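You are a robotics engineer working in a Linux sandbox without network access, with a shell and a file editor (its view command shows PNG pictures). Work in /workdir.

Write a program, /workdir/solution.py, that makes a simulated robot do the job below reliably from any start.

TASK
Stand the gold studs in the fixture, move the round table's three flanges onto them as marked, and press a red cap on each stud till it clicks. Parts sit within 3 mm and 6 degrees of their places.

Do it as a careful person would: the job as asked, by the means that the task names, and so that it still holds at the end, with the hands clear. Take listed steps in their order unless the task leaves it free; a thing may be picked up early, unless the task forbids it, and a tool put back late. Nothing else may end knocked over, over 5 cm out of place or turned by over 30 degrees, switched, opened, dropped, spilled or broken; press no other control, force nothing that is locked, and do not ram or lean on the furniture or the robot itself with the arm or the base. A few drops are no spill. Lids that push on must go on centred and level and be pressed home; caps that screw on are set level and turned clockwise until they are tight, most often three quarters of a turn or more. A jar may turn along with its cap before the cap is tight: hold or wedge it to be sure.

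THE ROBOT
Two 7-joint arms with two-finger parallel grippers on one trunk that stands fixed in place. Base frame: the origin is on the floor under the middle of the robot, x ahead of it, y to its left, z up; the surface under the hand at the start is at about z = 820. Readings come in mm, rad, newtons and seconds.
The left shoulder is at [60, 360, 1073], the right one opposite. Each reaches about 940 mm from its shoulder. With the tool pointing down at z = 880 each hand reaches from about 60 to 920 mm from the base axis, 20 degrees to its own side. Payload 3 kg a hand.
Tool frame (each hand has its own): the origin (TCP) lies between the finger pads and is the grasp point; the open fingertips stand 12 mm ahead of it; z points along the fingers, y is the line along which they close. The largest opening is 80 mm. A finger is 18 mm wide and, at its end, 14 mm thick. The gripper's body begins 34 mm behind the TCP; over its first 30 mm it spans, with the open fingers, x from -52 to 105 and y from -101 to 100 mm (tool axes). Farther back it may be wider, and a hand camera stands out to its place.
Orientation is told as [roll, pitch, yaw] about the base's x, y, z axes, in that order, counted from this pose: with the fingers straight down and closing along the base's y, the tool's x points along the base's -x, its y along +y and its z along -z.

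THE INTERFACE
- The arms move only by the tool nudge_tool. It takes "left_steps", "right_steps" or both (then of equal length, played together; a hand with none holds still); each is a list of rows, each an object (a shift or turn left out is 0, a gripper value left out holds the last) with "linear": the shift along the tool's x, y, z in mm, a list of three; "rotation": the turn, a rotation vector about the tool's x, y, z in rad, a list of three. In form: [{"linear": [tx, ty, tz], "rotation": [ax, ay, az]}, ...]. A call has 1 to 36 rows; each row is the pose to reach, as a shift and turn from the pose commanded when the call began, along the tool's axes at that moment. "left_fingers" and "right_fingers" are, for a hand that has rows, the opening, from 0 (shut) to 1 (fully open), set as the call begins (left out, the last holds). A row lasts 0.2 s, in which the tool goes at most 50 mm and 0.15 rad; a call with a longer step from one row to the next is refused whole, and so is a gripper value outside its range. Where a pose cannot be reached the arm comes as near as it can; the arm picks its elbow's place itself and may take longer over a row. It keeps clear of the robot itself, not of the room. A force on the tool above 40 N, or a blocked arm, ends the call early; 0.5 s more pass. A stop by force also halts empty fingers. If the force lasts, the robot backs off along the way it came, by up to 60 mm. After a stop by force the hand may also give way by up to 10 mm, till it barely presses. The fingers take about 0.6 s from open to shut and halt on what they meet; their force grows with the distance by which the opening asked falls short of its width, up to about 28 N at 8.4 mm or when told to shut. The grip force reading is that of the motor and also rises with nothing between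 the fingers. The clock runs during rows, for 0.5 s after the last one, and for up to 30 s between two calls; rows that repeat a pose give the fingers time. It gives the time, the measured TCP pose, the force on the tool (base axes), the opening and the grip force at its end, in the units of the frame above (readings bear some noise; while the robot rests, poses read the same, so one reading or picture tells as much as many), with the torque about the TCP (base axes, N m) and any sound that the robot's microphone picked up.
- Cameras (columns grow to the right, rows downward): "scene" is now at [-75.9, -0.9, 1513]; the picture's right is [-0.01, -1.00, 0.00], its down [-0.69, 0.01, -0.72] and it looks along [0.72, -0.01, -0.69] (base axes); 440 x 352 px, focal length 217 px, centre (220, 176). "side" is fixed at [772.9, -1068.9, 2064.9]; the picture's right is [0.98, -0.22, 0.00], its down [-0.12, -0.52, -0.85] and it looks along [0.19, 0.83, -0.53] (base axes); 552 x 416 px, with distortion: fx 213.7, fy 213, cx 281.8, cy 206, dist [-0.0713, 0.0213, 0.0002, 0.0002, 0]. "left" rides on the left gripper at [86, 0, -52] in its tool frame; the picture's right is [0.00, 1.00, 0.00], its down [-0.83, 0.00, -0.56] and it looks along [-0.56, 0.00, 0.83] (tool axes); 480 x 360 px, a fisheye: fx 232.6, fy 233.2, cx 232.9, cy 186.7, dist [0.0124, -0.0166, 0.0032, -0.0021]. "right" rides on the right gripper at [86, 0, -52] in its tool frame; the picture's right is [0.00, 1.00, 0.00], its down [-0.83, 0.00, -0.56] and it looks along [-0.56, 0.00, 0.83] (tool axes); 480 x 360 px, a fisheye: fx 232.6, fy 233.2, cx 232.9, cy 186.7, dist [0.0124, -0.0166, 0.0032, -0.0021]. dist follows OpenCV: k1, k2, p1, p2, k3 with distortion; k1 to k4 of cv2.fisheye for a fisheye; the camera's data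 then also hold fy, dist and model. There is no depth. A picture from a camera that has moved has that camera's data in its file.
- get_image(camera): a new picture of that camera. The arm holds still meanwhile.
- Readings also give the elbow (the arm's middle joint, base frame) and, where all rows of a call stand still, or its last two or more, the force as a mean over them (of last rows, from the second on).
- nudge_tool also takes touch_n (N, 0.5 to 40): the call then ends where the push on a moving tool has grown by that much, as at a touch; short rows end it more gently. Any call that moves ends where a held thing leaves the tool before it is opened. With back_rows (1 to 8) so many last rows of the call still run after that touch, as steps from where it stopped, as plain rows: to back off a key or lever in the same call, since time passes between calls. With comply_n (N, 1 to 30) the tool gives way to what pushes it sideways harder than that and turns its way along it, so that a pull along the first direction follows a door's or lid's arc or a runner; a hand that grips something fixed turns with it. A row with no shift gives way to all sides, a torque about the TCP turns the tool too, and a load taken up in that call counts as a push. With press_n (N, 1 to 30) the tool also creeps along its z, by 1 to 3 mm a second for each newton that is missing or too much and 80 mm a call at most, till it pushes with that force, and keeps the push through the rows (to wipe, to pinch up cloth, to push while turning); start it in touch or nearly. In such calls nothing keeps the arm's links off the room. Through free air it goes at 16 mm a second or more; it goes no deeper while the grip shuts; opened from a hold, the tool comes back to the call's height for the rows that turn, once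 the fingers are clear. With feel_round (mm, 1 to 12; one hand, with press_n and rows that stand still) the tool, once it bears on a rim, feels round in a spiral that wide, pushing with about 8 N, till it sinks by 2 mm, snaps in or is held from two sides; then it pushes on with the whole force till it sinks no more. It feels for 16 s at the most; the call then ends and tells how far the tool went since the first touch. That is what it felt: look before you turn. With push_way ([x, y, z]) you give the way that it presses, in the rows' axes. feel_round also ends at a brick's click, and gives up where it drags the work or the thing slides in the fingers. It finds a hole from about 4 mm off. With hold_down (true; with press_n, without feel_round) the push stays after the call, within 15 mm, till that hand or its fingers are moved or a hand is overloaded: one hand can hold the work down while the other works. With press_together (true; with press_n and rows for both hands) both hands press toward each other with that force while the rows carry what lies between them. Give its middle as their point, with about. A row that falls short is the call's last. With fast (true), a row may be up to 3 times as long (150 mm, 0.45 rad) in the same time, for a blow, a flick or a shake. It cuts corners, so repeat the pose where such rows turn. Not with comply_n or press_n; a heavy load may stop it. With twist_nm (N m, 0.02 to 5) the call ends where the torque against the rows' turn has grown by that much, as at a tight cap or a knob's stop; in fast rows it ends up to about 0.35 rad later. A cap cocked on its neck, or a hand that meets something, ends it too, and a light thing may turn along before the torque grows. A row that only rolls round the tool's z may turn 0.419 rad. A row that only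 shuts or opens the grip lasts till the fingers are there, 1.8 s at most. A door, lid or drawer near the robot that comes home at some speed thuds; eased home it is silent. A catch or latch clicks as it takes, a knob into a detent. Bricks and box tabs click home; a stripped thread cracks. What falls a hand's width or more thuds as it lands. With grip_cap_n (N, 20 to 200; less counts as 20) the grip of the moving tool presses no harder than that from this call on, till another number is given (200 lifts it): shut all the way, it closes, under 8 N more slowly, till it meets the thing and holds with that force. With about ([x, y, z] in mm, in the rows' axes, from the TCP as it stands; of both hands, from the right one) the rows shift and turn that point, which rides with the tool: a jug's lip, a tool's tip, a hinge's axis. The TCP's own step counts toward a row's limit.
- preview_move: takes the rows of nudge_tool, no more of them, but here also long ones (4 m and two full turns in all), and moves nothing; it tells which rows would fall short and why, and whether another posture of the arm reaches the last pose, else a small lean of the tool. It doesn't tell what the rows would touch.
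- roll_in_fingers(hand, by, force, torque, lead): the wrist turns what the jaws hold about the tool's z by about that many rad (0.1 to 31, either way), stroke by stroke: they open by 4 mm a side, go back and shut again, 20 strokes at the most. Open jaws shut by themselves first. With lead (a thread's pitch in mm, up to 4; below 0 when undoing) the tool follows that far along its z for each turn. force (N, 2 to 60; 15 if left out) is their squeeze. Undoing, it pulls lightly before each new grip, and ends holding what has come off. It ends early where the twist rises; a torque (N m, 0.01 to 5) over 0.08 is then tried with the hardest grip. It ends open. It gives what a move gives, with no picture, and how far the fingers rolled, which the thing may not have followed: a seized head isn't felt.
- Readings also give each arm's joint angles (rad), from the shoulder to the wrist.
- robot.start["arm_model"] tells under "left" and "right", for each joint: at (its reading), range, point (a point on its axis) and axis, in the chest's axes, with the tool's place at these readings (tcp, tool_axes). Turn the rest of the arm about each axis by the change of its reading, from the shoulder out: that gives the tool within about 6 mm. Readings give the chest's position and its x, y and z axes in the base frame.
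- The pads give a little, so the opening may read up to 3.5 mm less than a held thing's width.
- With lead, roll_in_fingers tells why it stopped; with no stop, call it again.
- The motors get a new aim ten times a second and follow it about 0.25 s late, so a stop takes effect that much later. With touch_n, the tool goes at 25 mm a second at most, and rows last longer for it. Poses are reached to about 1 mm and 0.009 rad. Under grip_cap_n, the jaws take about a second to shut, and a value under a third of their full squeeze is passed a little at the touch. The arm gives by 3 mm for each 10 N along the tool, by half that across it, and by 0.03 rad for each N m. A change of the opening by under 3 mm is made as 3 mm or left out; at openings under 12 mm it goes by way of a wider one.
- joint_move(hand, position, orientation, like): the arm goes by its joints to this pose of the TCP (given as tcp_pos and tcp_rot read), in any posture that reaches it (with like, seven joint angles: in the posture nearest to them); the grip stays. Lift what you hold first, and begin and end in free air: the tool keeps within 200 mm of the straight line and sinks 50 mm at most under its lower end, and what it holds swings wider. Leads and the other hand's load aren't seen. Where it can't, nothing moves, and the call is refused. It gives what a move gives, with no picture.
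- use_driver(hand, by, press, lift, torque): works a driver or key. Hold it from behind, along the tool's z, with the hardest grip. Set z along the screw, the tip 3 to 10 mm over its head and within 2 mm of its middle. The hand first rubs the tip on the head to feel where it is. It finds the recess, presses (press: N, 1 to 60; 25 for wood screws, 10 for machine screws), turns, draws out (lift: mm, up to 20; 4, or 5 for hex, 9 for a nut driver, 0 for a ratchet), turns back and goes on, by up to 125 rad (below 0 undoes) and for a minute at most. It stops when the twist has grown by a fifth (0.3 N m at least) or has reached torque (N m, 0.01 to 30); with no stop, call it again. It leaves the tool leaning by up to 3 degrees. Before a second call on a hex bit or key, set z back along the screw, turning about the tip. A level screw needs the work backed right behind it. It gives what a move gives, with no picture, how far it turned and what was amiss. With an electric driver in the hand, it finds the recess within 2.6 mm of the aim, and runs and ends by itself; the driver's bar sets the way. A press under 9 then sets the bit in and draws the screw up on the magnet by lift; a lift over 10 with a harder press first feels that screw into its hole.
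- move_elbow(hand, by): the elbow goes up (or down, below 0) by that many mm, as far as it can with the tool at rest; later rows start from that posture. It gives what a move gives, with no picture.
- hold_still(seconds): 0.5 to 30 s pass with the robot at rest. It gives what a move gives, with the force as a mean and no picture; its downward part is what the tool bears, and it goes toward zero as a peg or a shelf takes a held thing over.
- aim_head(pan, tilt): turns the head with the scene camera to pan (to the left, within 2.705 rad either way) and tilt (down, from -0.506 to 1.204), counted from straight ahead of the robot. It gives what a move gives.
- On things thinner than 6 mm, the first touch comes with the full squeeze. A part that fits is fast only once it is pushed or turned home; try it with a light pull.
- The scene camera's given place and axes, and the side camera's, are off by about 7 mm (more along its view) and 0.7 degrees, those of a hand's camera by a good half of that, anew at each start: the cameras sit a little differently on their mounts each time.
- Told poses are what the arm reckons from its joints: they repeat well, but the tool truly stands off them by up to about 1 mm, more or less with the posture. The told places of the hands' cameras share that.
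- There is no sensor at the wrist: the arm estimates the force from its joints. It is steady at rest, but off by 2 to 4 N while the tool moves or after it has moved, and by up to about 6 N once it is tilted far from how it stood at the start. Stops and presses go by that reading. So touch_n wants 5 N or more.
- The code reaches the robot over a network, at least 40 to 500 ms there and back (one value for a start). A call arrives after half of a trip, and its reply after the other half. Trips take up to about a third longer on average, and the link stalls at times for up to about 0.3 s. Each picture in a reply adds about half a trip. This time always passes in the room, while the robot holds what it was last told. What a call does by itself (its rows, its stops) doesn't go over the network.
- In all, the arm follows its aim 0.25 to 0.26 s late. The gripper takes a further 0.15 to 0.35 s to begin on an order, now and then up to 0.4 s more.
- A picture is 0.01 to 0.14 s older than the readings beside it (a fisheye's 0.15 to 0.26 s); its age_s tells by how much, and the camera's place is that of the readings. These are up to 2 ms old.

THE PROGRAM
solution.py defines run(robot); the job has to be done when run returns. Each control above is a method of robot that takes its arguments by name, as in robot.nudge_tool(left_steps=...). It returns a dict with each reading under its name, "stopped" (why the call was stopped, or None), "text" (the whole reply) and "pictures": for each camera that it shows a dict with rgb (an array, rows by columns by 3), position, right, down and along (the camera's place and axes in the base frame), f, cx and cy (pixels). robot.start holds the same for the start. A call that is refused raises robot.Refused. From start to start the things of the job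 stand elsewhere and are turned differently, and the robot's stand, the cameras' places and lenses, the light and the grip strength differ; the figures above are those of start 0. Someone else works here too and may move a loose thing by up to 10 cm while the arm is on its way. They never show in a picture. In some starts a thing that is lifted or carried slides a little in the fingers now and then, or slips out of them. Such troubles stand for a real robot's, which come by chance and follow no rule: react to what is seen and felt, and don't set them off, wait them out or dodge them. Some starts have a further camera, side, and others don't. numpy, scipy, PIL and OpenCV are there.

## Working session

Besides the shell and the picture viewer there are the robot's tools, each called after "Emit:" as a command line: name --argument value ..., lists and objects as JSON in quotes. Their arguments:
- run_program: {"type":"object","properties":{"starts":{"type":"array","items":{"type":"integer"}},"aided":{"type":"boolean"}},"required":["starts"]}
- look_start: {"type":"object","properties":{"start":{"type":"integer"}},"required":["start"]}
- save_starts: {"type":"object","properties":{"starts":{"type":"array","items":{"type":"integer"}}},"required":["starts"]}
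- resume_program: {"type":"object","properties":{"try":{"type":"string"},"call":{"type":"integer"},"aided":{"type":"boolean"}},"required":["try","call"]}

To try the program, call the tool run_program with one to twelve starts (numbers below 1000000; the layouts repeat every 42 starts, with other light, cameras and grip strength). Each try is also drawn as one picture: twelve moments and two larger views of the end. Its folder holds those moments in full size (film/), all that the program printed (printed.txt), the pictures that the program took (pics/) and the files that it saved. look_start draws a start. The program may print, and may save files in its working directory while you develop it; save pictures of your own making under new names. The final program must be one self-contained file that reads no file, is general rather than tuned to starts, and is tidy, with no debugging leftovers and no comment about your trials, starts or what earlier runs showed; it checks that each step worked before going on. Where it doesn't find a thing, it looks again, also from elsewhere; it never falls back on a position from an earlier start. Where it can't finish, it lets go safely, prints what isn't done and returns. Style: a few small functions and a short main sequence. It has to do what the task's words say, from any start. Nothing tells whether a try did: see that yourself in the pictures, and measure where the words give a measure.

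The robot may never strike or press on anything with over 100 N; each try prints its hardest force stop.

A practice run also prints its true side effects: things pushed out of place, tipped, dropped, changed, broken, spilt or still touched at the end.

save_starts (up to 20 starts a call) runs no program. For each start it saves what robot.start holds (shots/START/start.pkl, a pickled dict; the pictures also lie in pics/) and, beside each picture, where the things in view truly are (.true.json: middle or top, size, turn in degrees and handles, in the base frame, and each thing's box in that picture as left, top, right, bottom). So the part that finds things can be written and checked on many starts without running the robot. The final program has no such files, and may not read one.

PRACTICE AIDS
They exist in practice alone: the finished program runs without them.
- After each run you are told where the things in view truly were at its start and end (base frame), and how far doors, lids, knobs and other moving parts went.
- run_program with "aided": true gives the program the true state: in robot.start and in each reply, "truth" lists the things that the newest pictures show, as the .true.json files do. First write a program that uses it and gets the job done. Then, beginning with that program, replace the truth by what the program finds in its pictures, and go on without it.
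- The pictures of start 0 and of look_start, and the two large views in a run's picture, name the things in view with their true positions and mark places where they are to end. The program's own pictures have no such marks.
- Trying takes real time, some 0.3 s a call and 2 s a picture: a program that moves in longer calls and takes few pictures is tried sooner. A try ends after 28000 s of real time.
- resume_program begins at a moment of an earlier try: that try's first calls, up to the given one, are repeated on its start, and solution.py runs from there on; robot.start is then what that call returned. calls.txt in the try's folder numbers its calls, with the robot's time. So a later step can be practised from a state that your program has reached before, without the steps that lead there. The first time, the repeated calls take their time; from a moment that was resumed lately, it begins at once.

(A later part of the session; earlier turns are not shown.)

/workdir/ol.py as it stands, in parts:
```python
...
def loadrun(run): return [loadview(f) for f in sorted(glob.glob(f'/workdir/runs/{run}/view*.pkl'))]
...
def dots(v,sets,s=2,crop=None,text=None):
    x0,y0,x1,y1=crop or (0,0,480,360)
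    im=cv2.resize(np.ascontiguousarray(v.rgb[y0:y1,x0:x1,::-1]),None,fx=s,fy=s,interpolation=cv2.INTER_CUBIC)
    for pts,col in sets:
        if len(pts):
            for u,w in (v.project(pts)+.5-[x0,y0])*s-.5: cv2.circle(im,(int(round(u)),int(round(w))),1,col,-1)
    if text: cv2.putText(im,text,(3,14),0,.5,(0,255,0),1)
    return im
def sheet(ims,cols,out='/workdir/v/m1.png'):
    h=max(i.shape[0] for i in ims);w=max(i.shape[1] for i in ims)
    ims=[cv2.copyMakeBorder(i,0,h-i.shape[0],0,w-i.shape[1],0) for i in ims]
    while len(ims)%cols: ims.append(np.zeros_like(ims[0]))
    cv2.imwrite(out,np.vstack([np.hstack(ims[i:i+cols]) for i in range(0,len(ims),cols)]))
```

```bash
cd /workdir; ls; wc -l src/*.py; cat src/a_geom.py src/b_arm.py
```

```text
ba.py
base.py
build.py
cam.py
centres.json
dev.py
lib.py
mont.py
mount0.pkl
off.py
ol.py
orth.py
pics
runs
shots
solution.py
src
st.py
start0
t_cal.py
t_spot.py
t_survey.py
up.py
v
wire.py
  137 src/a_geom.py
   79 src/b_arm.py
   81 src/c_view.py
   88 src/d_station.py
   63 src/f_cell.py
  448 total
"""Studded flanges: stand the studs in the fixture, lay the flanges on them, cap the studs.

Lengths are in mm, angles in degrees. A hand's pose is [x, y, z, yaw, pitch]: at pitch 0 the fingers point down
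and the hand's camera looks along the yaw; a positive pitch lifts the camera. The fingers always close level.
"""
from itertools import product

import cv2
import numpy as np
from numpy.linalg import norm
from scipy.spatial.transform import Rotation

BENCH, BAR_TOP, TABLE_TOP, TABLE_RADIUS = 820.0, 836.0, 888.0, 190.0
UP = np.array([0.0, 0.0, 1.0])
CAMERA = np.array([86.0, 0.0, -52.0])


class Trouble(Exception):
    """A step has not worked."""


# ---------------------------------------------------------------- geometry

def wrap(angle):
    return (angle + 180) % 360 - 180


def unit(vectors):
    return vectors / np.maximum(norm(vectors, axis=-1, keepdims=True), 1e-9)


def heading(yaw):
    yaw = np.radians(yaw)
    return np.stack([np.cos(yaw), np.sin(yaw), np.zeros_like(yaw)], -1)


def bearing(vector):
    return np.degrees(np.arctan2(vector[..., 1], vector[..., 0]))


def spin(yaw):
    return np.stack([heading(yaw), heading(yaw + 90), UP], -1)


def pose_at(point, yaw, pitch=0.0):
    return np.array([*point, yaw, pitch], float)


def shifted(pose, shift):
    return pose + [*shift, 0, 0]


def tool_axes(poses):
    """The tool's x, y and z axes, as columns."""
    ahead, pitch = heading(poses[..., 3]), np.radians(poses[..., 4:5])
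    return np.stack([UP * np.sin(pitch) - ahead * np.cos(pitch), heading(poses[..., 3] + 90),
                     -UP * np.cos(pitch) - ahead * np.sin(pitch)], -1)


def placed(points, poses):
    """Points that ride with the tool, in the base frame, for one pose or many."""
    return points @ np.swapaxes(tool_axes(poses), -1, -2) + poses[..., None, :3]


def between(start, end, step, turn):
    """Evenly spaced poses after start, up to end."""
    count = max(norm(end[:3] - start[:3]) / step, norm(end[3:] - start[3:]) / turn, 1)
    return np.linspace(start, end, int(np.ceil(count)) + 1)[1:]


def block(x0, x1, y0, y1, top, bottom=700):
    """An upright prism: middle x and y, half sizes, yaw, rounding, bottom, top."""
    return [(x0 + x1) / 2, (y0 + y1) / 2, (x1 - x0) / 2, (y1 - y0) / 2, 0, 0, bottom, top]


def post(x, y, radius, top, bottom=700):
    return [x, y, 0, 0, 0, radius, bottom, top]


def gap(points, prisms, within=30):
    """The distance from each point to the nearest prism: negative inside, and at most `within`."""
    shape, points = points.shape[:-1], points.reshape(-1, 3).astype(np.float32)
    nearest = np.full(len(points), within, np.float32)
    x, y, z = np.ascontiguousarray(points.T)
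    low, high = points.min(0) - within, points.max(0) + within
    for px, py, hx, hy, yaw, radius, bottom, top in np.asarray(prisms, np.float32):
        cos, sin = np.cos(np.radians(yaw)), np.sin(np.radians(yaw))
        wide, deep = abs(cos) * hx + abs(sin) * hy + radius, abs(sin) * hx + abs(cos) * hy + radius
        if top < low[2] or px + wide < low[0] or px - wide > high[0] or py + deep < low[1] or py - deep > high[1]:
            continue
        near = np.flatnonzero((z < top + within) & (abs(x - px) < wide + within) & (abs(y - py) < deep + within))
        dx, dy = x[near] - px, y[near] - py
        u, v = abs(dx * cos + dy * sin) - hx, abs(dy * cos - dx * sin) - hy
        side = np.hypot(np.maximum(u, 0), np.maximum(v, 0)) + np.minimum(np.maximum(u, v), 0) - radius
        over = np.maximum(bottom - z[near], z[near] - top)
        distance = np.hypot(np.maximum(side, 0), np.maximum(over, 0)) + np.minimum(np.maximum(side, over), 0)
        nearest[near] = np.minimum(nearest[near], distance)
    return nearest.reshape(shape)


def in_sight(points, eye, prisms):
    """Which of the points no prism hides from the eye."""
    lines = points[:, None] + unit(eye - points)[:, None] * np.r_[2:14:2, 14:200:5][:, None]
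    return gap(lines, prisms, 1).min(1) > 0


def box_skin(xs, ys, zs, spacing):
    """Points all over a box."""
    grid = np.array(list(product(*(np.linspace(a, b, int(np.ceil((b - a) / spacing)) + 1) for a, b in (xs, ys, zs)))))
    return grid[((grid == grid.min(0)) | (grid == grid.max(0))).any(1)]


def ring(radius, count=24):
    return radius * heading(np.arange(count) * 360 / count)


def finger_skin():
    """The finger on the +y side, with the hand shut."""
    slices = []
    for z in (12.5, 8, 3, -3, -8, -13, -18, -23, -29):
        half = np.interp(-z, [3, 29], [9, 10.5])
        slices.append(box_skin((-half, half), (0, np.interp(-z, [3, 23], [14, 25])), (z, z), 6.5))
    return np.vstack(slices)


FINGER = finger_skin()
HAND_BODY = np.vstack([
    box_skin((-21, 21), (-101, 101), (-34, -34), 8.5), box_skin((-23, 23), (-102, 102), (-46, -46), 12),
    box_skin((-30, 30), (-102, 102), (-100, -60), 20), box_skin((-52, -30), (-14, 14), (-75, -45), 10),
    box_skin((30, 70), (-12, 12), (-80, -58), 12), box_skin((76, 106), (-16, 16), (-85, -48), 11),
    ring(48) - 110 * UP, ring(55) - 150 * UP, ring(145) - 207 * UP])


def hand_skin(opening):
    finger = FINGER + [0, opening / 2, 0]
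    return np.vstack([finger, finger * [1, -1, 1], HAND_BODY])


# ---------------------------------------------------------------- arms

class Arm:
    """One arm with its hand and camera."""

    def __init__(self, robot, side):
        self.robot, self.side, self.sign = robot, side, 1 if side == "left" else -1
        self.shoulder = np.array([60.0, 360.0 * self.sign, 1073.0])
        self.rest = pose_at([400, 480 * self.sign, 1080], 0)
        self.mount = np.zeros(6)
        self.opening, self.load = 80.0, np.zeros((0, 3))
        self.note(robot.start, self.rest)

    def note(self, reply, expected):
        """Takes the readings; the yaw is counted on, so that it tells how far the wrist is wound."""
        self.axes = Rotation.from_euler("xyz", reply[self.side + "_tcp_rot"]).as_matrix() * [-1, 1, -1]
        yaw = expected[3] + wrap(bearing(self.axes[:, 1]) - 90 - expected[3])
        pitch = np.degrees(np.arctan2(self.axes[2, 0], -self.axes[2, 2]))
        self.pose = pose_at(reply[self.side + "_tcp_pos"], yaw, pitch)
        self.width, self.joints = reply[self.side + "_grip_width"], reply[self.side + "_joint angles"]
        return reply

    def rows(self, poses):
        turns = Rotation.from_matrix(self.axes.T @ tool_axes(poses)).as_rotvec()
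        shifts = (poses[:, :3] - self.pose[:3]) @ self.axes
        return {self.side + "_steps": [{"linear": s.tolist(), "rotation": t.tolist()} for s, t in zip(shifts, turns)]}

    def nudge(self, poses, **options):
        reply = self.robot.nudge_tool(**self.rows(poses), **options)
        return self.note(reply, (self.pose + poses[-1]) / 2)

    def move(self, goal, step=40.0, opening=None, **options):
        """Goes straight to the goal; raises Trouble if it is stopped or falls short."""
        if opening is not None:
            self.opening, options[self.side + "_fingers"] = opening, opening / 80
        while True:
            poses = between(self.pose, goal, step, 7.5)
            aim = poses[:22][-1]
            reply = self.nudge(poses[:22], **options)
            if reply["stopped"] or norm(self.pose[:3] - aim[:3]) > 6 or norm(self.pose[3:] - aim[3:]) > 3:
                raise Trouble(f"the {self.side} hand did not get there ({reply['stopped'] or 'out of reach'})")
            if len(poses) <= 22:
                return reply

    def settle(self, goal, tolerance=0.7):
        """Goes to the goal and corrects what is left over."""
        for _ in range(4):
            self.move(goal, 20)
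            if norm(self.pose[:3] - goal[:3]) < tolerance and norm(self.pose[3:] - goal[3:]) < 0.6:
                return

    def feel(self, goal, step=3.0, force=7):
        """Goes slowly toward the goal; tells whether it touched something on the way."""
        return bool(self.nudge(between(self.pose, goal, max(step, norm(goal[:3] - self.pose[:3]) / 30), 3),
                               touch_n=force)["stopped"])

    def fingers(self, opening, **options):
        self.move(self.pose, opening=opening, **options)

    def can_follow(self, path):
        poses = np.vstack([between(a, b, 600, 50) for a, b in zip([self.pose, *path], path)])
        try:
            return "every row is in reach" in self.robot.preview_move(**self.rows(poses))["text"]
        except self.robot.Refused:
            return False

    def strain(self, poses):
        """How awkward poses are for this arm: 0 is easy, and from 100 on they are out of reach."""
        offset = poses[..., :3] - 207 * tool_axes(poses)[..., 2] - self.shoulder
        twist = self.sign * (poses[..., 3] - bearing(offset)) + 45
        outward = -np.sum(tool_axes(poses)[..., :2, 2] * unit(offset[..., :2]), -1)
        reach = norm(offset, axis=-1) - 25 * outward
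        return (np.maximum(reach - 760, 0) * 2 + np.maximum(380 - reach, 0) * 0.3
                + np.maximum(abs(twist) - 135, 0) * 3)

    def look(self):
        return View(self.robot.get_image(camera=self.side)["pictures"][self.side], self)
```

```bash
cd /workdir; cat src/c_view.py src/d_station.py src/f_cell.py
```

```text
# ---------------------------------------------------------------- pictures

class View:
    """A picture from a hand's fisheye camera."""

    def __init__(self, picture, arm):
        self.told_eye = np.array(picture["position"], float)
        self.told_axes = np.array([picture["right"], picture["down"], picture["along"]], float)
        self.focal, self.middle = np.array([picture["f"], picture["fy"]]), np.array([picture["cx"], picture["cy"]])
        self.lens = np.r_[picture["dist"][::-1], 1]
        self.remount(arm.mount)
        self.free = np.zeros(picture["rgb"].shape[:2], np.uint8)
        cv2.circle(self.free, tuple(map(int, self.middle)), int(1.06 * picture["f"]), 1, -1)
        finger = FINGER + [0, arm.width / 2, 0]
        for piece in (finger, finger * [1, -1, 1]):
            for pair in zip(np.unique(piece[:, 2]), np.unique(piece[:, 2])[1:]):
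                pixels = self.project(piece[np.isin(piece[:, 2], pair)] @ arm.axes.T + arm.pose[:3])
                cv2.fillConvexPoly(self.free, cv2.convexHull(pixels.astype(np.int32)), 0)
        palm = self.project(box_skin((21, 21), (-150, 150), (-37, -37), 10) @ arm.axes.T + arm.pose[:3])
        cv2.fillPoly(self.free, [np.vstack([palm, palm[::-1] + [0, 200]]).astype(np.int32)], 0)
        self.free = cv2.erode(self.free, np.ones((5, 5), np.uint8), borderValue=0) > 0
        self.rgb = picture["rgb"]
        self.maps = {}

    def remount(self, mount):
        """Corrects the camera's told place by a shift and a turn in its own axes."""
        self.eye = self.told_eye + mount[:3] @ self.told_axes
        self.axes = Rotation.from_rotvec(mount[3:]).as_matrix().T @ self.told_axes

    def project(self, points):
        local = (points - self.eye) @ self.axes.T
        aside = np.maximum(np.hypot(local[..., 0], local[..., 1]), 1e-9)
        angle = np.minimum(np.arctan2(aside, local[..., 2]), 1.5)
        return self.middle + self.focal * local[..., :2] * (angle * np.polyval(self.lens, angle ** 2) / aside)[..., None]

    def rays(self, pixels):
        flat = (pixels - self.middle) / self.focal
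        angle = bent = norm(flat, axis=-1, keepdims=True)
        for _ in range(5):
            angle = bent / np.polyval(self.lens, angle ** 2)
        return np.concatenate([unit(flat) * np.sin(angle), np.cos(angle)], -1) @ self.axes

    def map(self, colour):
        """How much of the colour each pixel has; not a number where the hand or the lens's rim is in the way."""
        if colour not in self.maps:
            self.maps[colour] = np.where(self.free, colour_map(self.rgb, self.free, colour), np.nan).astype(np.float32)
        return self.maps[colour]

    def sample(self, colour, points):
        pixels = self.project(points).astype(np.float32)
        flat = pixels.reshape(len(pixels), -1, 2)
        return cv2.remap(self.map(colour), flat, None, cv2.INTER_LINEAR, borderValue=np.nan).reshape(pixels.shape[:-1])

    def edge_shifts(self, colour, points, normals, reach):
        """For outline points: how far along their normals the colour falls most steeply, and by how much it falls."""
        pixel = norm(points - self.eye, axis=1) / self.focal[0]
        steps = np.arange(-reach - 1.5, reach + 1.6, 0.5)
        profile = self.sample(colour, points[:, None] + (pixel[:, None] * steps)[..., None] * normals[:, None])
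        falls = np.nan_to_num(profile[:, :-4] - profile[:, 4:])
        best = 1 + np.argmax(falls[:, 1:-1] * (1 - 0.4 * (steps[3:-3] / reach) ** 2), 1)
        before, fall, after = (falls[np.arange(len(best)), best + k] for k in (-1, 0, 1))
        fraction = np.clip((after - before) / (2 * np.maximum(2 * fall - before - after, 1e-6)), -1, 1)
        whole = np.isfinite(profile).all(1)
        return (steps[best + 2] + 0.5 * fraction) * pixel, np.where(whole, fall, np.nan), pixel


def colour_map(rgb, free, colour):
    smooth = cv2.GaussianBlur(rgb.astype(np.float32), (0, 0), 0.6)
    if colour in ("light", "dark"):
        return smooth.mean(2) / np.median(smooth[free]) * (1 if colour == "light" else -1)


def robust_step(rows, shifts, weights, stiffness, offset):
    """Least squares that lets outliers go; each unknown is also tied, by its stiffness, to where it began."""
    step = np.zeros(rows.shape[1])
    for scale in (4, 2, 1, 1):
        trust = weights / (1 + ((rows @ step - shifts) / scale) ** 2)
        step = np.linalg.solve((rows.T * trust) @ rows + np.diag(stiffness), (rows.T * trust) @ shifts - stiffness * offset)
    return step


# ---------------------------------------------------------------- the station, measured from the round table's axis

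FIXTURE_X, SEATS_Y = -240.0, (150.0, 25.0, -100.0)
LANDMARKS = [("light", -276.8, -261.6, y - 37.5, y + 37.5, 824.2) for y in SEATS_Y] + [
    ("dark", -139.0, -118.0, -295.0, -205.0, 860.5), ("light", -274.5, -194.5, -502.0, -338.0, 828.0)]
FURNITURE = [
    block(-2000, 2000, -2000, 2000, BENCH),
    post(0, 0, TABLE_RADIUS, TABLE_TOP, 876), post(0, 0, 72, 876), block(-90, 90, -90, 90, 830),
    block(-278, -205, -161, 211, 824), block(-261, -219, -161, 211, BAR_TOP),
    block(-227, -113, -310, -188, 860), post(-184, -223, 17, 885), post(-174, -205, 8, 885), post(-184, -284, 13, 872),
    post(-105, -405, 45, 870), block(-275, -195, -502, -337, 828), block(-15, 200, -470, -280, 890),
]


class Station:
    """Where the station stands."""

    def __init__(self, origin, yaw):
        self.origin, self.yaw = origin, yaw

    def point(self, *local):
        return self.origin + np.stack(np.broadcast_arrays(*local), -1) @ spin(self.yaw).T

    def local(self, points):
        return (points - self.origin) @ spin(self.yaw)

    def prisms(self):
        prisms = np.array(FURNITURE, float)
        prisms[:, :2] = self.point(prisms[:, 0], prisms[:, 1], 0)[:, :2]
        prisms[:, 4] += self.yaw
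        return prisms


def spot_station(view):
    """Searches a picture for the landmarks together: the best match's score, and the station that it gives."""
    best = (0, None)
    for yaw in range(-12, 13, 2):
        score = 0
        for colour, x0, x1, y0, y1, z in LANDMARKS:
            pattern = np.pad(np.ones((round((x1 - x0) / 2.5), round((y1 - y0) / 2.5)), np.float32), [(2, 2), (5, 5)])
            xs = 500 + (x0 + x1) / 2 + 2.5 * (np.arange(240 + len(pattern)) - (len(pattern) - 1) / 2)
            ys = -250 + (y0 + y1) / 2 + 2.5 * (np.arange(380 + len(pattern.T)) - (len(pattern.T) - 1) / 2)
            plan = np.nan_to_num(abs(view.sample(colour, Station(np.zeros(3), yaw).point(xs[:, None], ys, z))), nan=1)
            plan[::2, ::2] += 0.1
            score = score + cv2.matchTemplate(plan, pattern, cv2.TM_CCOEFF_NORMED) * (1 if colour == "light" else -1)
        row, column = np.unravel_index(score.argmax(), score.shape)
        if score.max() / len(LANDMARKS) > best[0]:
            best = score.max() / len(LANDMARKS), Station(spin(yaw) @ [500 + 2.5 * row, -250 + 2.5 * column, 0], yaw)
    return best


def landmark_edges(station, landmark, eye):
    """Points on a landmark's four sides that the eye can see, with their normals."""
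    x0, x1, y0, y1, z = landmark[1:]
    corners = station.point(np.array([x0, x1, x1, x0]), np.array([y0, y0, y1, y1]), z)
    points, normals = [], []
    for a, b in zip(corners, np.roll(corners, -1, 0)):
        points.append(np.linspace(a, b, int(norm(b - a) / 8) + 8)[2:-2])
        normals.append(unit(np.cross(b - a, eye - points[-1])))
    points, normals = np.vstack(points), np.vstack(normals)
    seen = in_sight(points + UP, eye, station.prisms()) & (norm(points - eye, axis=1) < 380)
    return points[seen], normals[seen]


def calibrate(arm, views, station, settled):
    """Fits the camera's mount, and the station's place unless that is settled, to the landmarks' edges.

    Tells how many edge points agree, and which share of all they are."""
    stiffness = np.array([0.1, 0.1, 0.1, 2e4, 2e4, 2e4] + [1e9 if settled else 1e-3] * 3)
    for reach in (12, 9, 6, 4, 3, 2, 2):
        found = []
        for view, landmark in product(views, LANDMARKS):
            points, normals = landmark_edges(station, landmark, view.eye)
            if len(points):
                shifts, falls, pixel = view.edge_shifts(landmark[0], points, normals, reach)
                rows = np.c_[-normals @ view.axes.T, -np.cross(points - view.eye, normals) @ view.axes.T,
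                             normals[:, :2], np.radians(np.cross(points - station.origin, normals)[:, 2]), shifts]
                found.append(np.c_[rows / pixel[:, None], np.clip(falls / 0.3, 0, 1)][np.isfinite(falls)])
        found = np.vstack(found)
        step = robust_step(found[:, :9], found[:, 9], found[:, 10], stiffness, np.r_[arm.mount, 0, 0, 0])
        arm.mount = arm.mount + step[:6]
        station.origin, station.yaw = station.origin + [*step[6:8], 0], station.yaw + step[8]
        for view in views:
            view.remount(arm.mount)
    agree = (abs(found[:, 9]) < 1) & (found[:, 10] > 0.3)
    return agree.sum(), agree.mean()


# ---------------------------------------------------------------- moving about and looking

def viewpoints(target, yaw, elevation, distance):
    """Poses from which the camera sees the target, looking along the yaw and down at the elevation."""
    eye = target + distance * (UP * np.sin(np.radians(elevation)) - heading(yaw) * np.cos(np.radians(elevation)))
    lowest, highest = max(elevation - 88, -30), min(elevation - 40, 40)
    poses = np.array([pose_at(eye, yaw, pitch) for pitch in np.clip([0, -15, 15, -30, 30, 40], lowest, highest)])
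    poses[:, :3] -= tool_axes(poses) @ CAMERA
    return poses


class Cell:
    """The robot, and what it knows of its surroundings."""

    def __init__(self, robot):
        self.robot, self.left, self.right = robot, Arm(robot, "left"), Arm(robot, "right")
        self.station, self.parts = None, []

    def obstacles(self, *ignored):
        if self.station is None:
            return np.array([block(-2000, 2000, -2000, 2000, BENCH + 100)])
        return np.vstack([self.station.prisms()] + [part.prisms() for part in self.parts if part not in ignored])

    def route(self, arm, start, goal):
        """The lowest way between two poses, each free from above, that keeps the hand and its load clear."""
        skin, prisms = np.vstack([hand_skin(arm.opening), arm.load]), self.obstacles()
        ways = [[start, goal]] + [[pose_at([*start[:2], z], *start[3:]), pose_at([*goal[:2], z], *goal[3:])]
                                  for z in max(start[2], goal[2]) + np.arange(0, 220, 15)]
        for first, last in ways:
            if gap(placed(skin, between(first, last, 14, 7)), prisms, 10).min() > 9:
                corners = [start, first, last, goal]
                return [b for a, b in zip(corners, corners[1:]) if norm(a - b) > 0.1] or [goal]
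        raise Trouble("there is no free way")

    def park(self, arm):
        """Puts the hand up out of the way, with the arm in its easy posture."""
        if norm(arm.pose - arm.rest) > 10:
            if arm.pose[2] < 1000:
                arm.nudge(between(arm.pose, pose_at([*arm.pose[:2], 1010], *arm.pose[3:]), 40, 7))
            like = [-0.35, -0.6, 0, 2.55, 0, 1.15, -0.35]
            arm.note(self.robot.joint_move(hand=arm.side, position=arm.rest[:3].tolist(), orientation=[0, 0, 0], like=like),
                     arm.rest)

    def try_travel(self, arm, goal, onward=()):
        """Goes to the goal if the arm can get there, and from there along the onward poses."""
        self.park(self.right if arm is self.left else self.left)
        path = self.route(arm, arm.pose, goal)
        if not arm.can_follow([*path, *onward]):
            return False
        for pose in path:
            arm.move(pose)
        return True

    def look_at(self, arm, target, yaw, elevation, distance):
        """A picture of the target, or None if the hand cannot be put there."""
        poses = viewpoints(target, yaw, elevation, distance)
        poses = poses[(gap(placed(hand_skin(80), poses), self.obstacles()).min(1) > 8) & (arm.strain(poses) < 100)]
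        for pose in sorted(poses, key=lambda pose: arm.strain(pose) + abs(pose[4]))[:2]:
            if self.try_travel(arm, pose):
                return arm.look()
        return None
```

```bash
cd /workdir; cat build.py dev.py ol.py t_cal.py t_survey.py off.py; ls runs
```

```text
import sys,glob
# build.py [tail.py ...] -> solution.py ; also lib.py (no tail) for offline use
src=''.join(open(f).read() for f in sorted(glob.glob('/workdir/src/[a-z]_*.py'))).rstrip()+'\n'
open('/workdir/lib.py','w').write(src)
open('/workdir/solution.py','w').write(src+''.join('\n\n'+open(f).read() for f in sys.argv[1:]))
# ---- dev hooks
import pickle, time
np.set_printoptions(precision=1, suppress=True, linewidth=200)
REC=[]; T0=time.time(); STATE={'t':0,'truth':[]}
def _look(self):
    r=self.robot.get_image(camera=self.side); pic=r['pictures'][self.side]
    STATE['truth']=r.get('truth',[])
    REC.append(dict(pic=dict(pic),side=self.side,pose=self.pose.copy(),axes=self.axes.copy(),width=self.width,mount=self.mount.copy(),truth=r.get('truth'),joints=self.joints))
    pickle.dump(REC[-1],open('view%03d.pkl'%(len(REC)-1),'wb'))
    v=View(pic,self); v.n=len(REC)-1; v.truth=r.get('truth'); return v
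Arm.look=_look
_note=Arm.note
def _note2(self,reply,expected):
    STATE['t']=reply.get('time_s',STATE['t']); return _note(self,reply,expected)
Arm.note=_note2
def log(*a): print('[%4.0f|%4.0f|v%d]'%(STATE['t'],time.time()-T0,len(REC)),*a,flush=True)
LOG=open('log.txt','w')
def log(*a): print('[%4.0f|%4.0f|v%d]'%(STATE['t'],time.time()-T0,len(REC)),*a,flush=True,file=LOG)
def _can_follow(self, path):
    poses = np.vstack([between(a, b, 600, 50) for a, b in zip([self.pose, *path], path)])
    try: t=self.robot.preview_move(**self.rows(poses))["text"]
    except self.robot.Refused as e: t=str(e)
    ok="every row is in reach" in t
    if not ok: log('   preview',self.side,self.pose,'->',path[-1],len(poses),t[:200])
    return ok
Arm.can_follow=_can_follow
from lib import *
import pickle,glob,json,time
np.set_printoptions(precision=2,suppress=True,linewidth=200)
C=json.load(open('/workdir/centres.json'))
class FA: pass
def loadview(f,mount=None):
    d=pickle.load(open(f,'rb')); a=FA(); a.pose,a.axes,a.width,a.mount=d['pose'],d['axes'],d['width'],d['mount'] if mount is None else mount
    v=View(d['pic'],a); v.side=d['side']; v.truth=d['truth']; v.pose=d['pose']; v.name=f; v.rec=d; return v
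def loadrun(run): return [loadview(f) for f in sorted(glob.glob(f'/workdir/runs/{run}/view*.pkl'))]
def start_of(run): return int(run.split('start')[1])
def dots(v,sets,s=2,crop=None,text=None):
    x0,y0,x1,y1=crop or (0,0,480,360)
    im=cv2.resize(np.ascontiguousarray(v.rgb[y0:y1,x0:x1,::-1]),None,fx=s,fy=s,interpolation=cv2.INTER_CUBIC)
    for pts,col in sets:
        if len(pts):
            for u,w in (v.project(pts)+.5-[x0,y0])*s-.5: cv2.circle(im,(int(round(u)),int(round(w))),1,col,-1)
    if text: cv2.putText(im,text,(3,14),0,.5,(0,255,0),1)
    return im
def sheet(ims,cols,out='/workdir/v/m1.png'):
    h=max(i.shape[0] for i in ims);w=max(i.shape[1] for i in ims)
    ims=[cv2.copyMakeBorder(i,0,h-i.shape[0],0,w-i.shape[1],0) for i in ims]
    while len(ims)%cols: ims.append(np.zeros_like(ims[0]))
    cv2.imwrite(out,np.vstack([np.hstack(ims[i:i+cols]) for i in range(0,len(ims),cols)]))
from ol import *
import sys
run=sys.argv[1]; V=loadrun(run); S=Station(np.array([*C[str(start_of(run)%42)],0.]),0.); ims=[]
for side in('left','right'):
    a=FA(); a.mount=np.zeros(6); vs=[v for v in V if v.side==side]
    for v in vs: v.remount(a.mount)
    print(calibrate(a,vs,S,side=='right'),a.mount[:3],np.degrees(a.mount[3:]),S.origin,S.yaw)
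    for v in vs[:6]:
        sets=[]
        for l in LANDMARKS:
            p,n=landmark_edges(S,l,v.eye)
            if len(p):
                sh,f,px=v.edge_shifts(l[0],p,n,3); ok=np.isfinite(f); sets+=[(p[ok],(0,255,0)),((p+n*sh[:,None])[ok],(0,0,255))]
        ims.append(dots(v,sets,1.3))
sheet(ims,3)
def run(robot):
    c=Cell(robot); L,R=c.left,c.right
    c.park(R); L.move(pose_at([480,180,1150],0)); v=L.look(); score,c.station=spot_station(v); log(score,c.station.origin,c.station.yaw); S=c.station
    for x,y,yaw,el,d in [(-250,30,75,55,200),(-230,20,0,68,200),(-40,0,-20,65,270),(-110,0,-170,85,260),(-235,-120,-90,58,200)]:
        v=c.look_at(L,S.point(x,y,830),yaw,el,d); log(x,y,yaw,v is not None,np.array(L.joints))
    for b in (178,198,214):
        v=c.look_at(L,S.point(*(150*heading(b))[:2],830),b-180,30,215); log(b,v is not None,np.array(L.joints))
    for x,y,yaw,el,d in [(-240,-270,0,65,220),(-130,-270,90,75,230),(-110,-330,175,72,220),(-160,-520,175,72,220),(-180,-940,150,65,190),(-180,-940,90,75,190),(-240,-500,0,65,220),(-170,-420,-70,65,230)]:
        v=c.look_at(R,S.point(x,y,830),yaw,el,d); log(x,y,yaw,v is not None,np.array(R.joints))
import pickle,cv2,numpy as np,json,glob
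from cam import *
def truth(s):
    T={}
    for f in glob.glob(f'shots/{s}/pics/*.true.json'):
        for t in json.load(open(f))['things']:
            T[(t['name'],tuple(t['centre']))]=t
    return list(T.values())
if __name__=='__main__':
    d=pickle.load(open(f'shots/0/start.pkl','rb'))
    def G(d):
        a=ortho(d['pictures']['left'],830,300,1000,-200,800,2).astype(np.float32).mean(2)
        b=ortho(d['pictures']['right'],830,300,1000,-700,300,2).astype(np.float32).mean(2)
        return [cv2.GaussianBlur(np.log(x+20),(0,0),1.5)-cv2.GaussianBlur(np.log(x+20),(0,0),8) for x in (a,b)]
    a0,b0=G(d)
    # templates: fixture and plate
    ta=a0[(1000-620)//2:(1000-520)//2,(800-500)//2:(800-90)//2]
    tb=b0[(1000-720)//2:(1000-530)//2,(300-100)//2:(300+240)//2]
    O={}
    for s in range(42):
        d=pickle.load(open(f'shots/{s}/start.pkl','rb'));a,b=G(d)
        r=cv2.matchTemplate(a,ta,cv2.TM_CCOEFF_NORMED);_,m,_,l=cv2.minMaxLoc(r)
        r=cv2.matchTemplate(b,tb,cv2.TM_CCOEFF_NORMED);_,m2,_,l2=cv2.minMaxLoc(r)
        o1=(1000-2*l[1]-620,800-2*l[0]-500);o2=(1000-2*l2[1]-720,300-2*l2[0]-100)
        k=None
        for t in truth(s):
            c=t['centre']
            if t['name']=='small round table':k=(c[0],c[1])
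            if t['name']=='round table index button':k=(c[0]+184,c[1]+284)
            if t['name']=='round table power switch':k=(c[0]+184,c[1]+223)
        o=o1 if m>m2 else o2
        e=(815+round(o[0]/50)*50,275+round(o[1]/50)*50)
        print(s,o1,round(m,2),o2,round(m2,2),e,k)
        O[s]=k or e
    json.dump(O,open('centres.json','w'))
002_start1
005_start0
006_start0
007_start0
008_start0
009_start0
010_start0
011_start0
012_start0
013_start0
014_start0
015_start0
016_start0
017_start0
018_start0
018_start30
019_start12
019_start14
019_start18
019_start19
019_start21
019_start3
019_start33
019_start37
019_start38
019_start4
019_start40
019_start41
```

```bash
cd /workdir; cat > t_sheet.py <<'E'
from ol import *
import sys
V=loadrun(sys.argv[1]); idx=[int(a) for a in sys.argv[2].split(',')] if len(sys.argv)>2 and sys.argv[2]!='all' else range(len(V))
s=float(sys.argv[3]) if len(sys.argv)>3 else 1
sheet([dots(V[i],[],s,text=str(i)+' '+V[i].side) for i in idx],int(sys.argv[4]) if len(sys.argv)>4 else 4)
E
python t_sheet.py 019_start3 all 0.85 4; cat runs/019_start3/log.txt; ls runs/019_start3
```

```text
[   3|   4|v1] 0.68746346 [710.  172.5   0. ] 0
[   7|   8|v2] -250 30 75 True [ 0.  -0.1  0.4  2.6  0.1  0.7  1.7]
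[  10|  11|v3] -230 20 0 True [ 0.1 -0.1  0.3  2.5  0.   0.7  0.3]
[  12|  14|v4] -40 0 -20 True [ 0.1  0.2  0.2  1.9 -0.1  1.  -0. ]
[  18|  19|v5] -110 0 -170 True [ 0.  -0.1  0.4  2.2  0.   1.  -2.6]
[  21|  22|v6] -235 -120 -90 True [ 0.1  0.1  0.5  2.4 -0.   0.7 -0.9]
[  24|  26|v7] 178 True [ 0.  -0.   0.4  2.7 -0.2  0.3  0.5]
[  26|  28|v8] 198 True [ 0.1  0.1  0.5  2.5 -0.4  0.5  1.2]
[  28|  30|v9] 214 True [ 0.2  0.3  0.5  2.2 -0.5  0.7  1.6]
[  36|  37|v10] -240 -270 0 True [-0.2 -0.1  0.7  2.4  0.1  0.8  0.5]
[  40|  42|v11] -130 -270 90 True [-0.2  0.3  0.8  2.  -0.2  1.  -0.9]
[  43|  45|v12] -110 -330 175 True [-0.5  0.2  0.9  2.1 -0.2  0.9 -2.5]
[  45|  48|v13] -160 -520 175 True [-0.8 -0.2  0.8  2.4  0.2  0.8 -3.2]
[  48|  52|v14] -180 -940 150 True [-1.1  0.4  0.4  1.9 -0.2  0.9 -3.2]
[  51|  56|v15] -180 -940 90 True [-1.   0.3  0.3  2.  -0.1  0.9 -2.2]
[  54|  60|v16] -240 -500 0 True [-0.6 -0.4  0.8  2.7  0.4  0.8 -0.2]
[  57|  64|v17] -170 -420 -70 True [-1.1 -0.2  1.3  2.4  0.2  0.9  1.3]
calls.txt
film
film.png
log.txt
pics
printed.txt
solution.py
view000.pkl
view001.pkl
view002.pkl
view003.pkl
view004.pkl
view005.pkl
view006.pkl
view007.pkl
view008.pkl
view009.pkl
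view010.pkl
view011.pkl
view012.pkl
view013.pkl
view014.pkl
view015.pkl
view016.pkl
```

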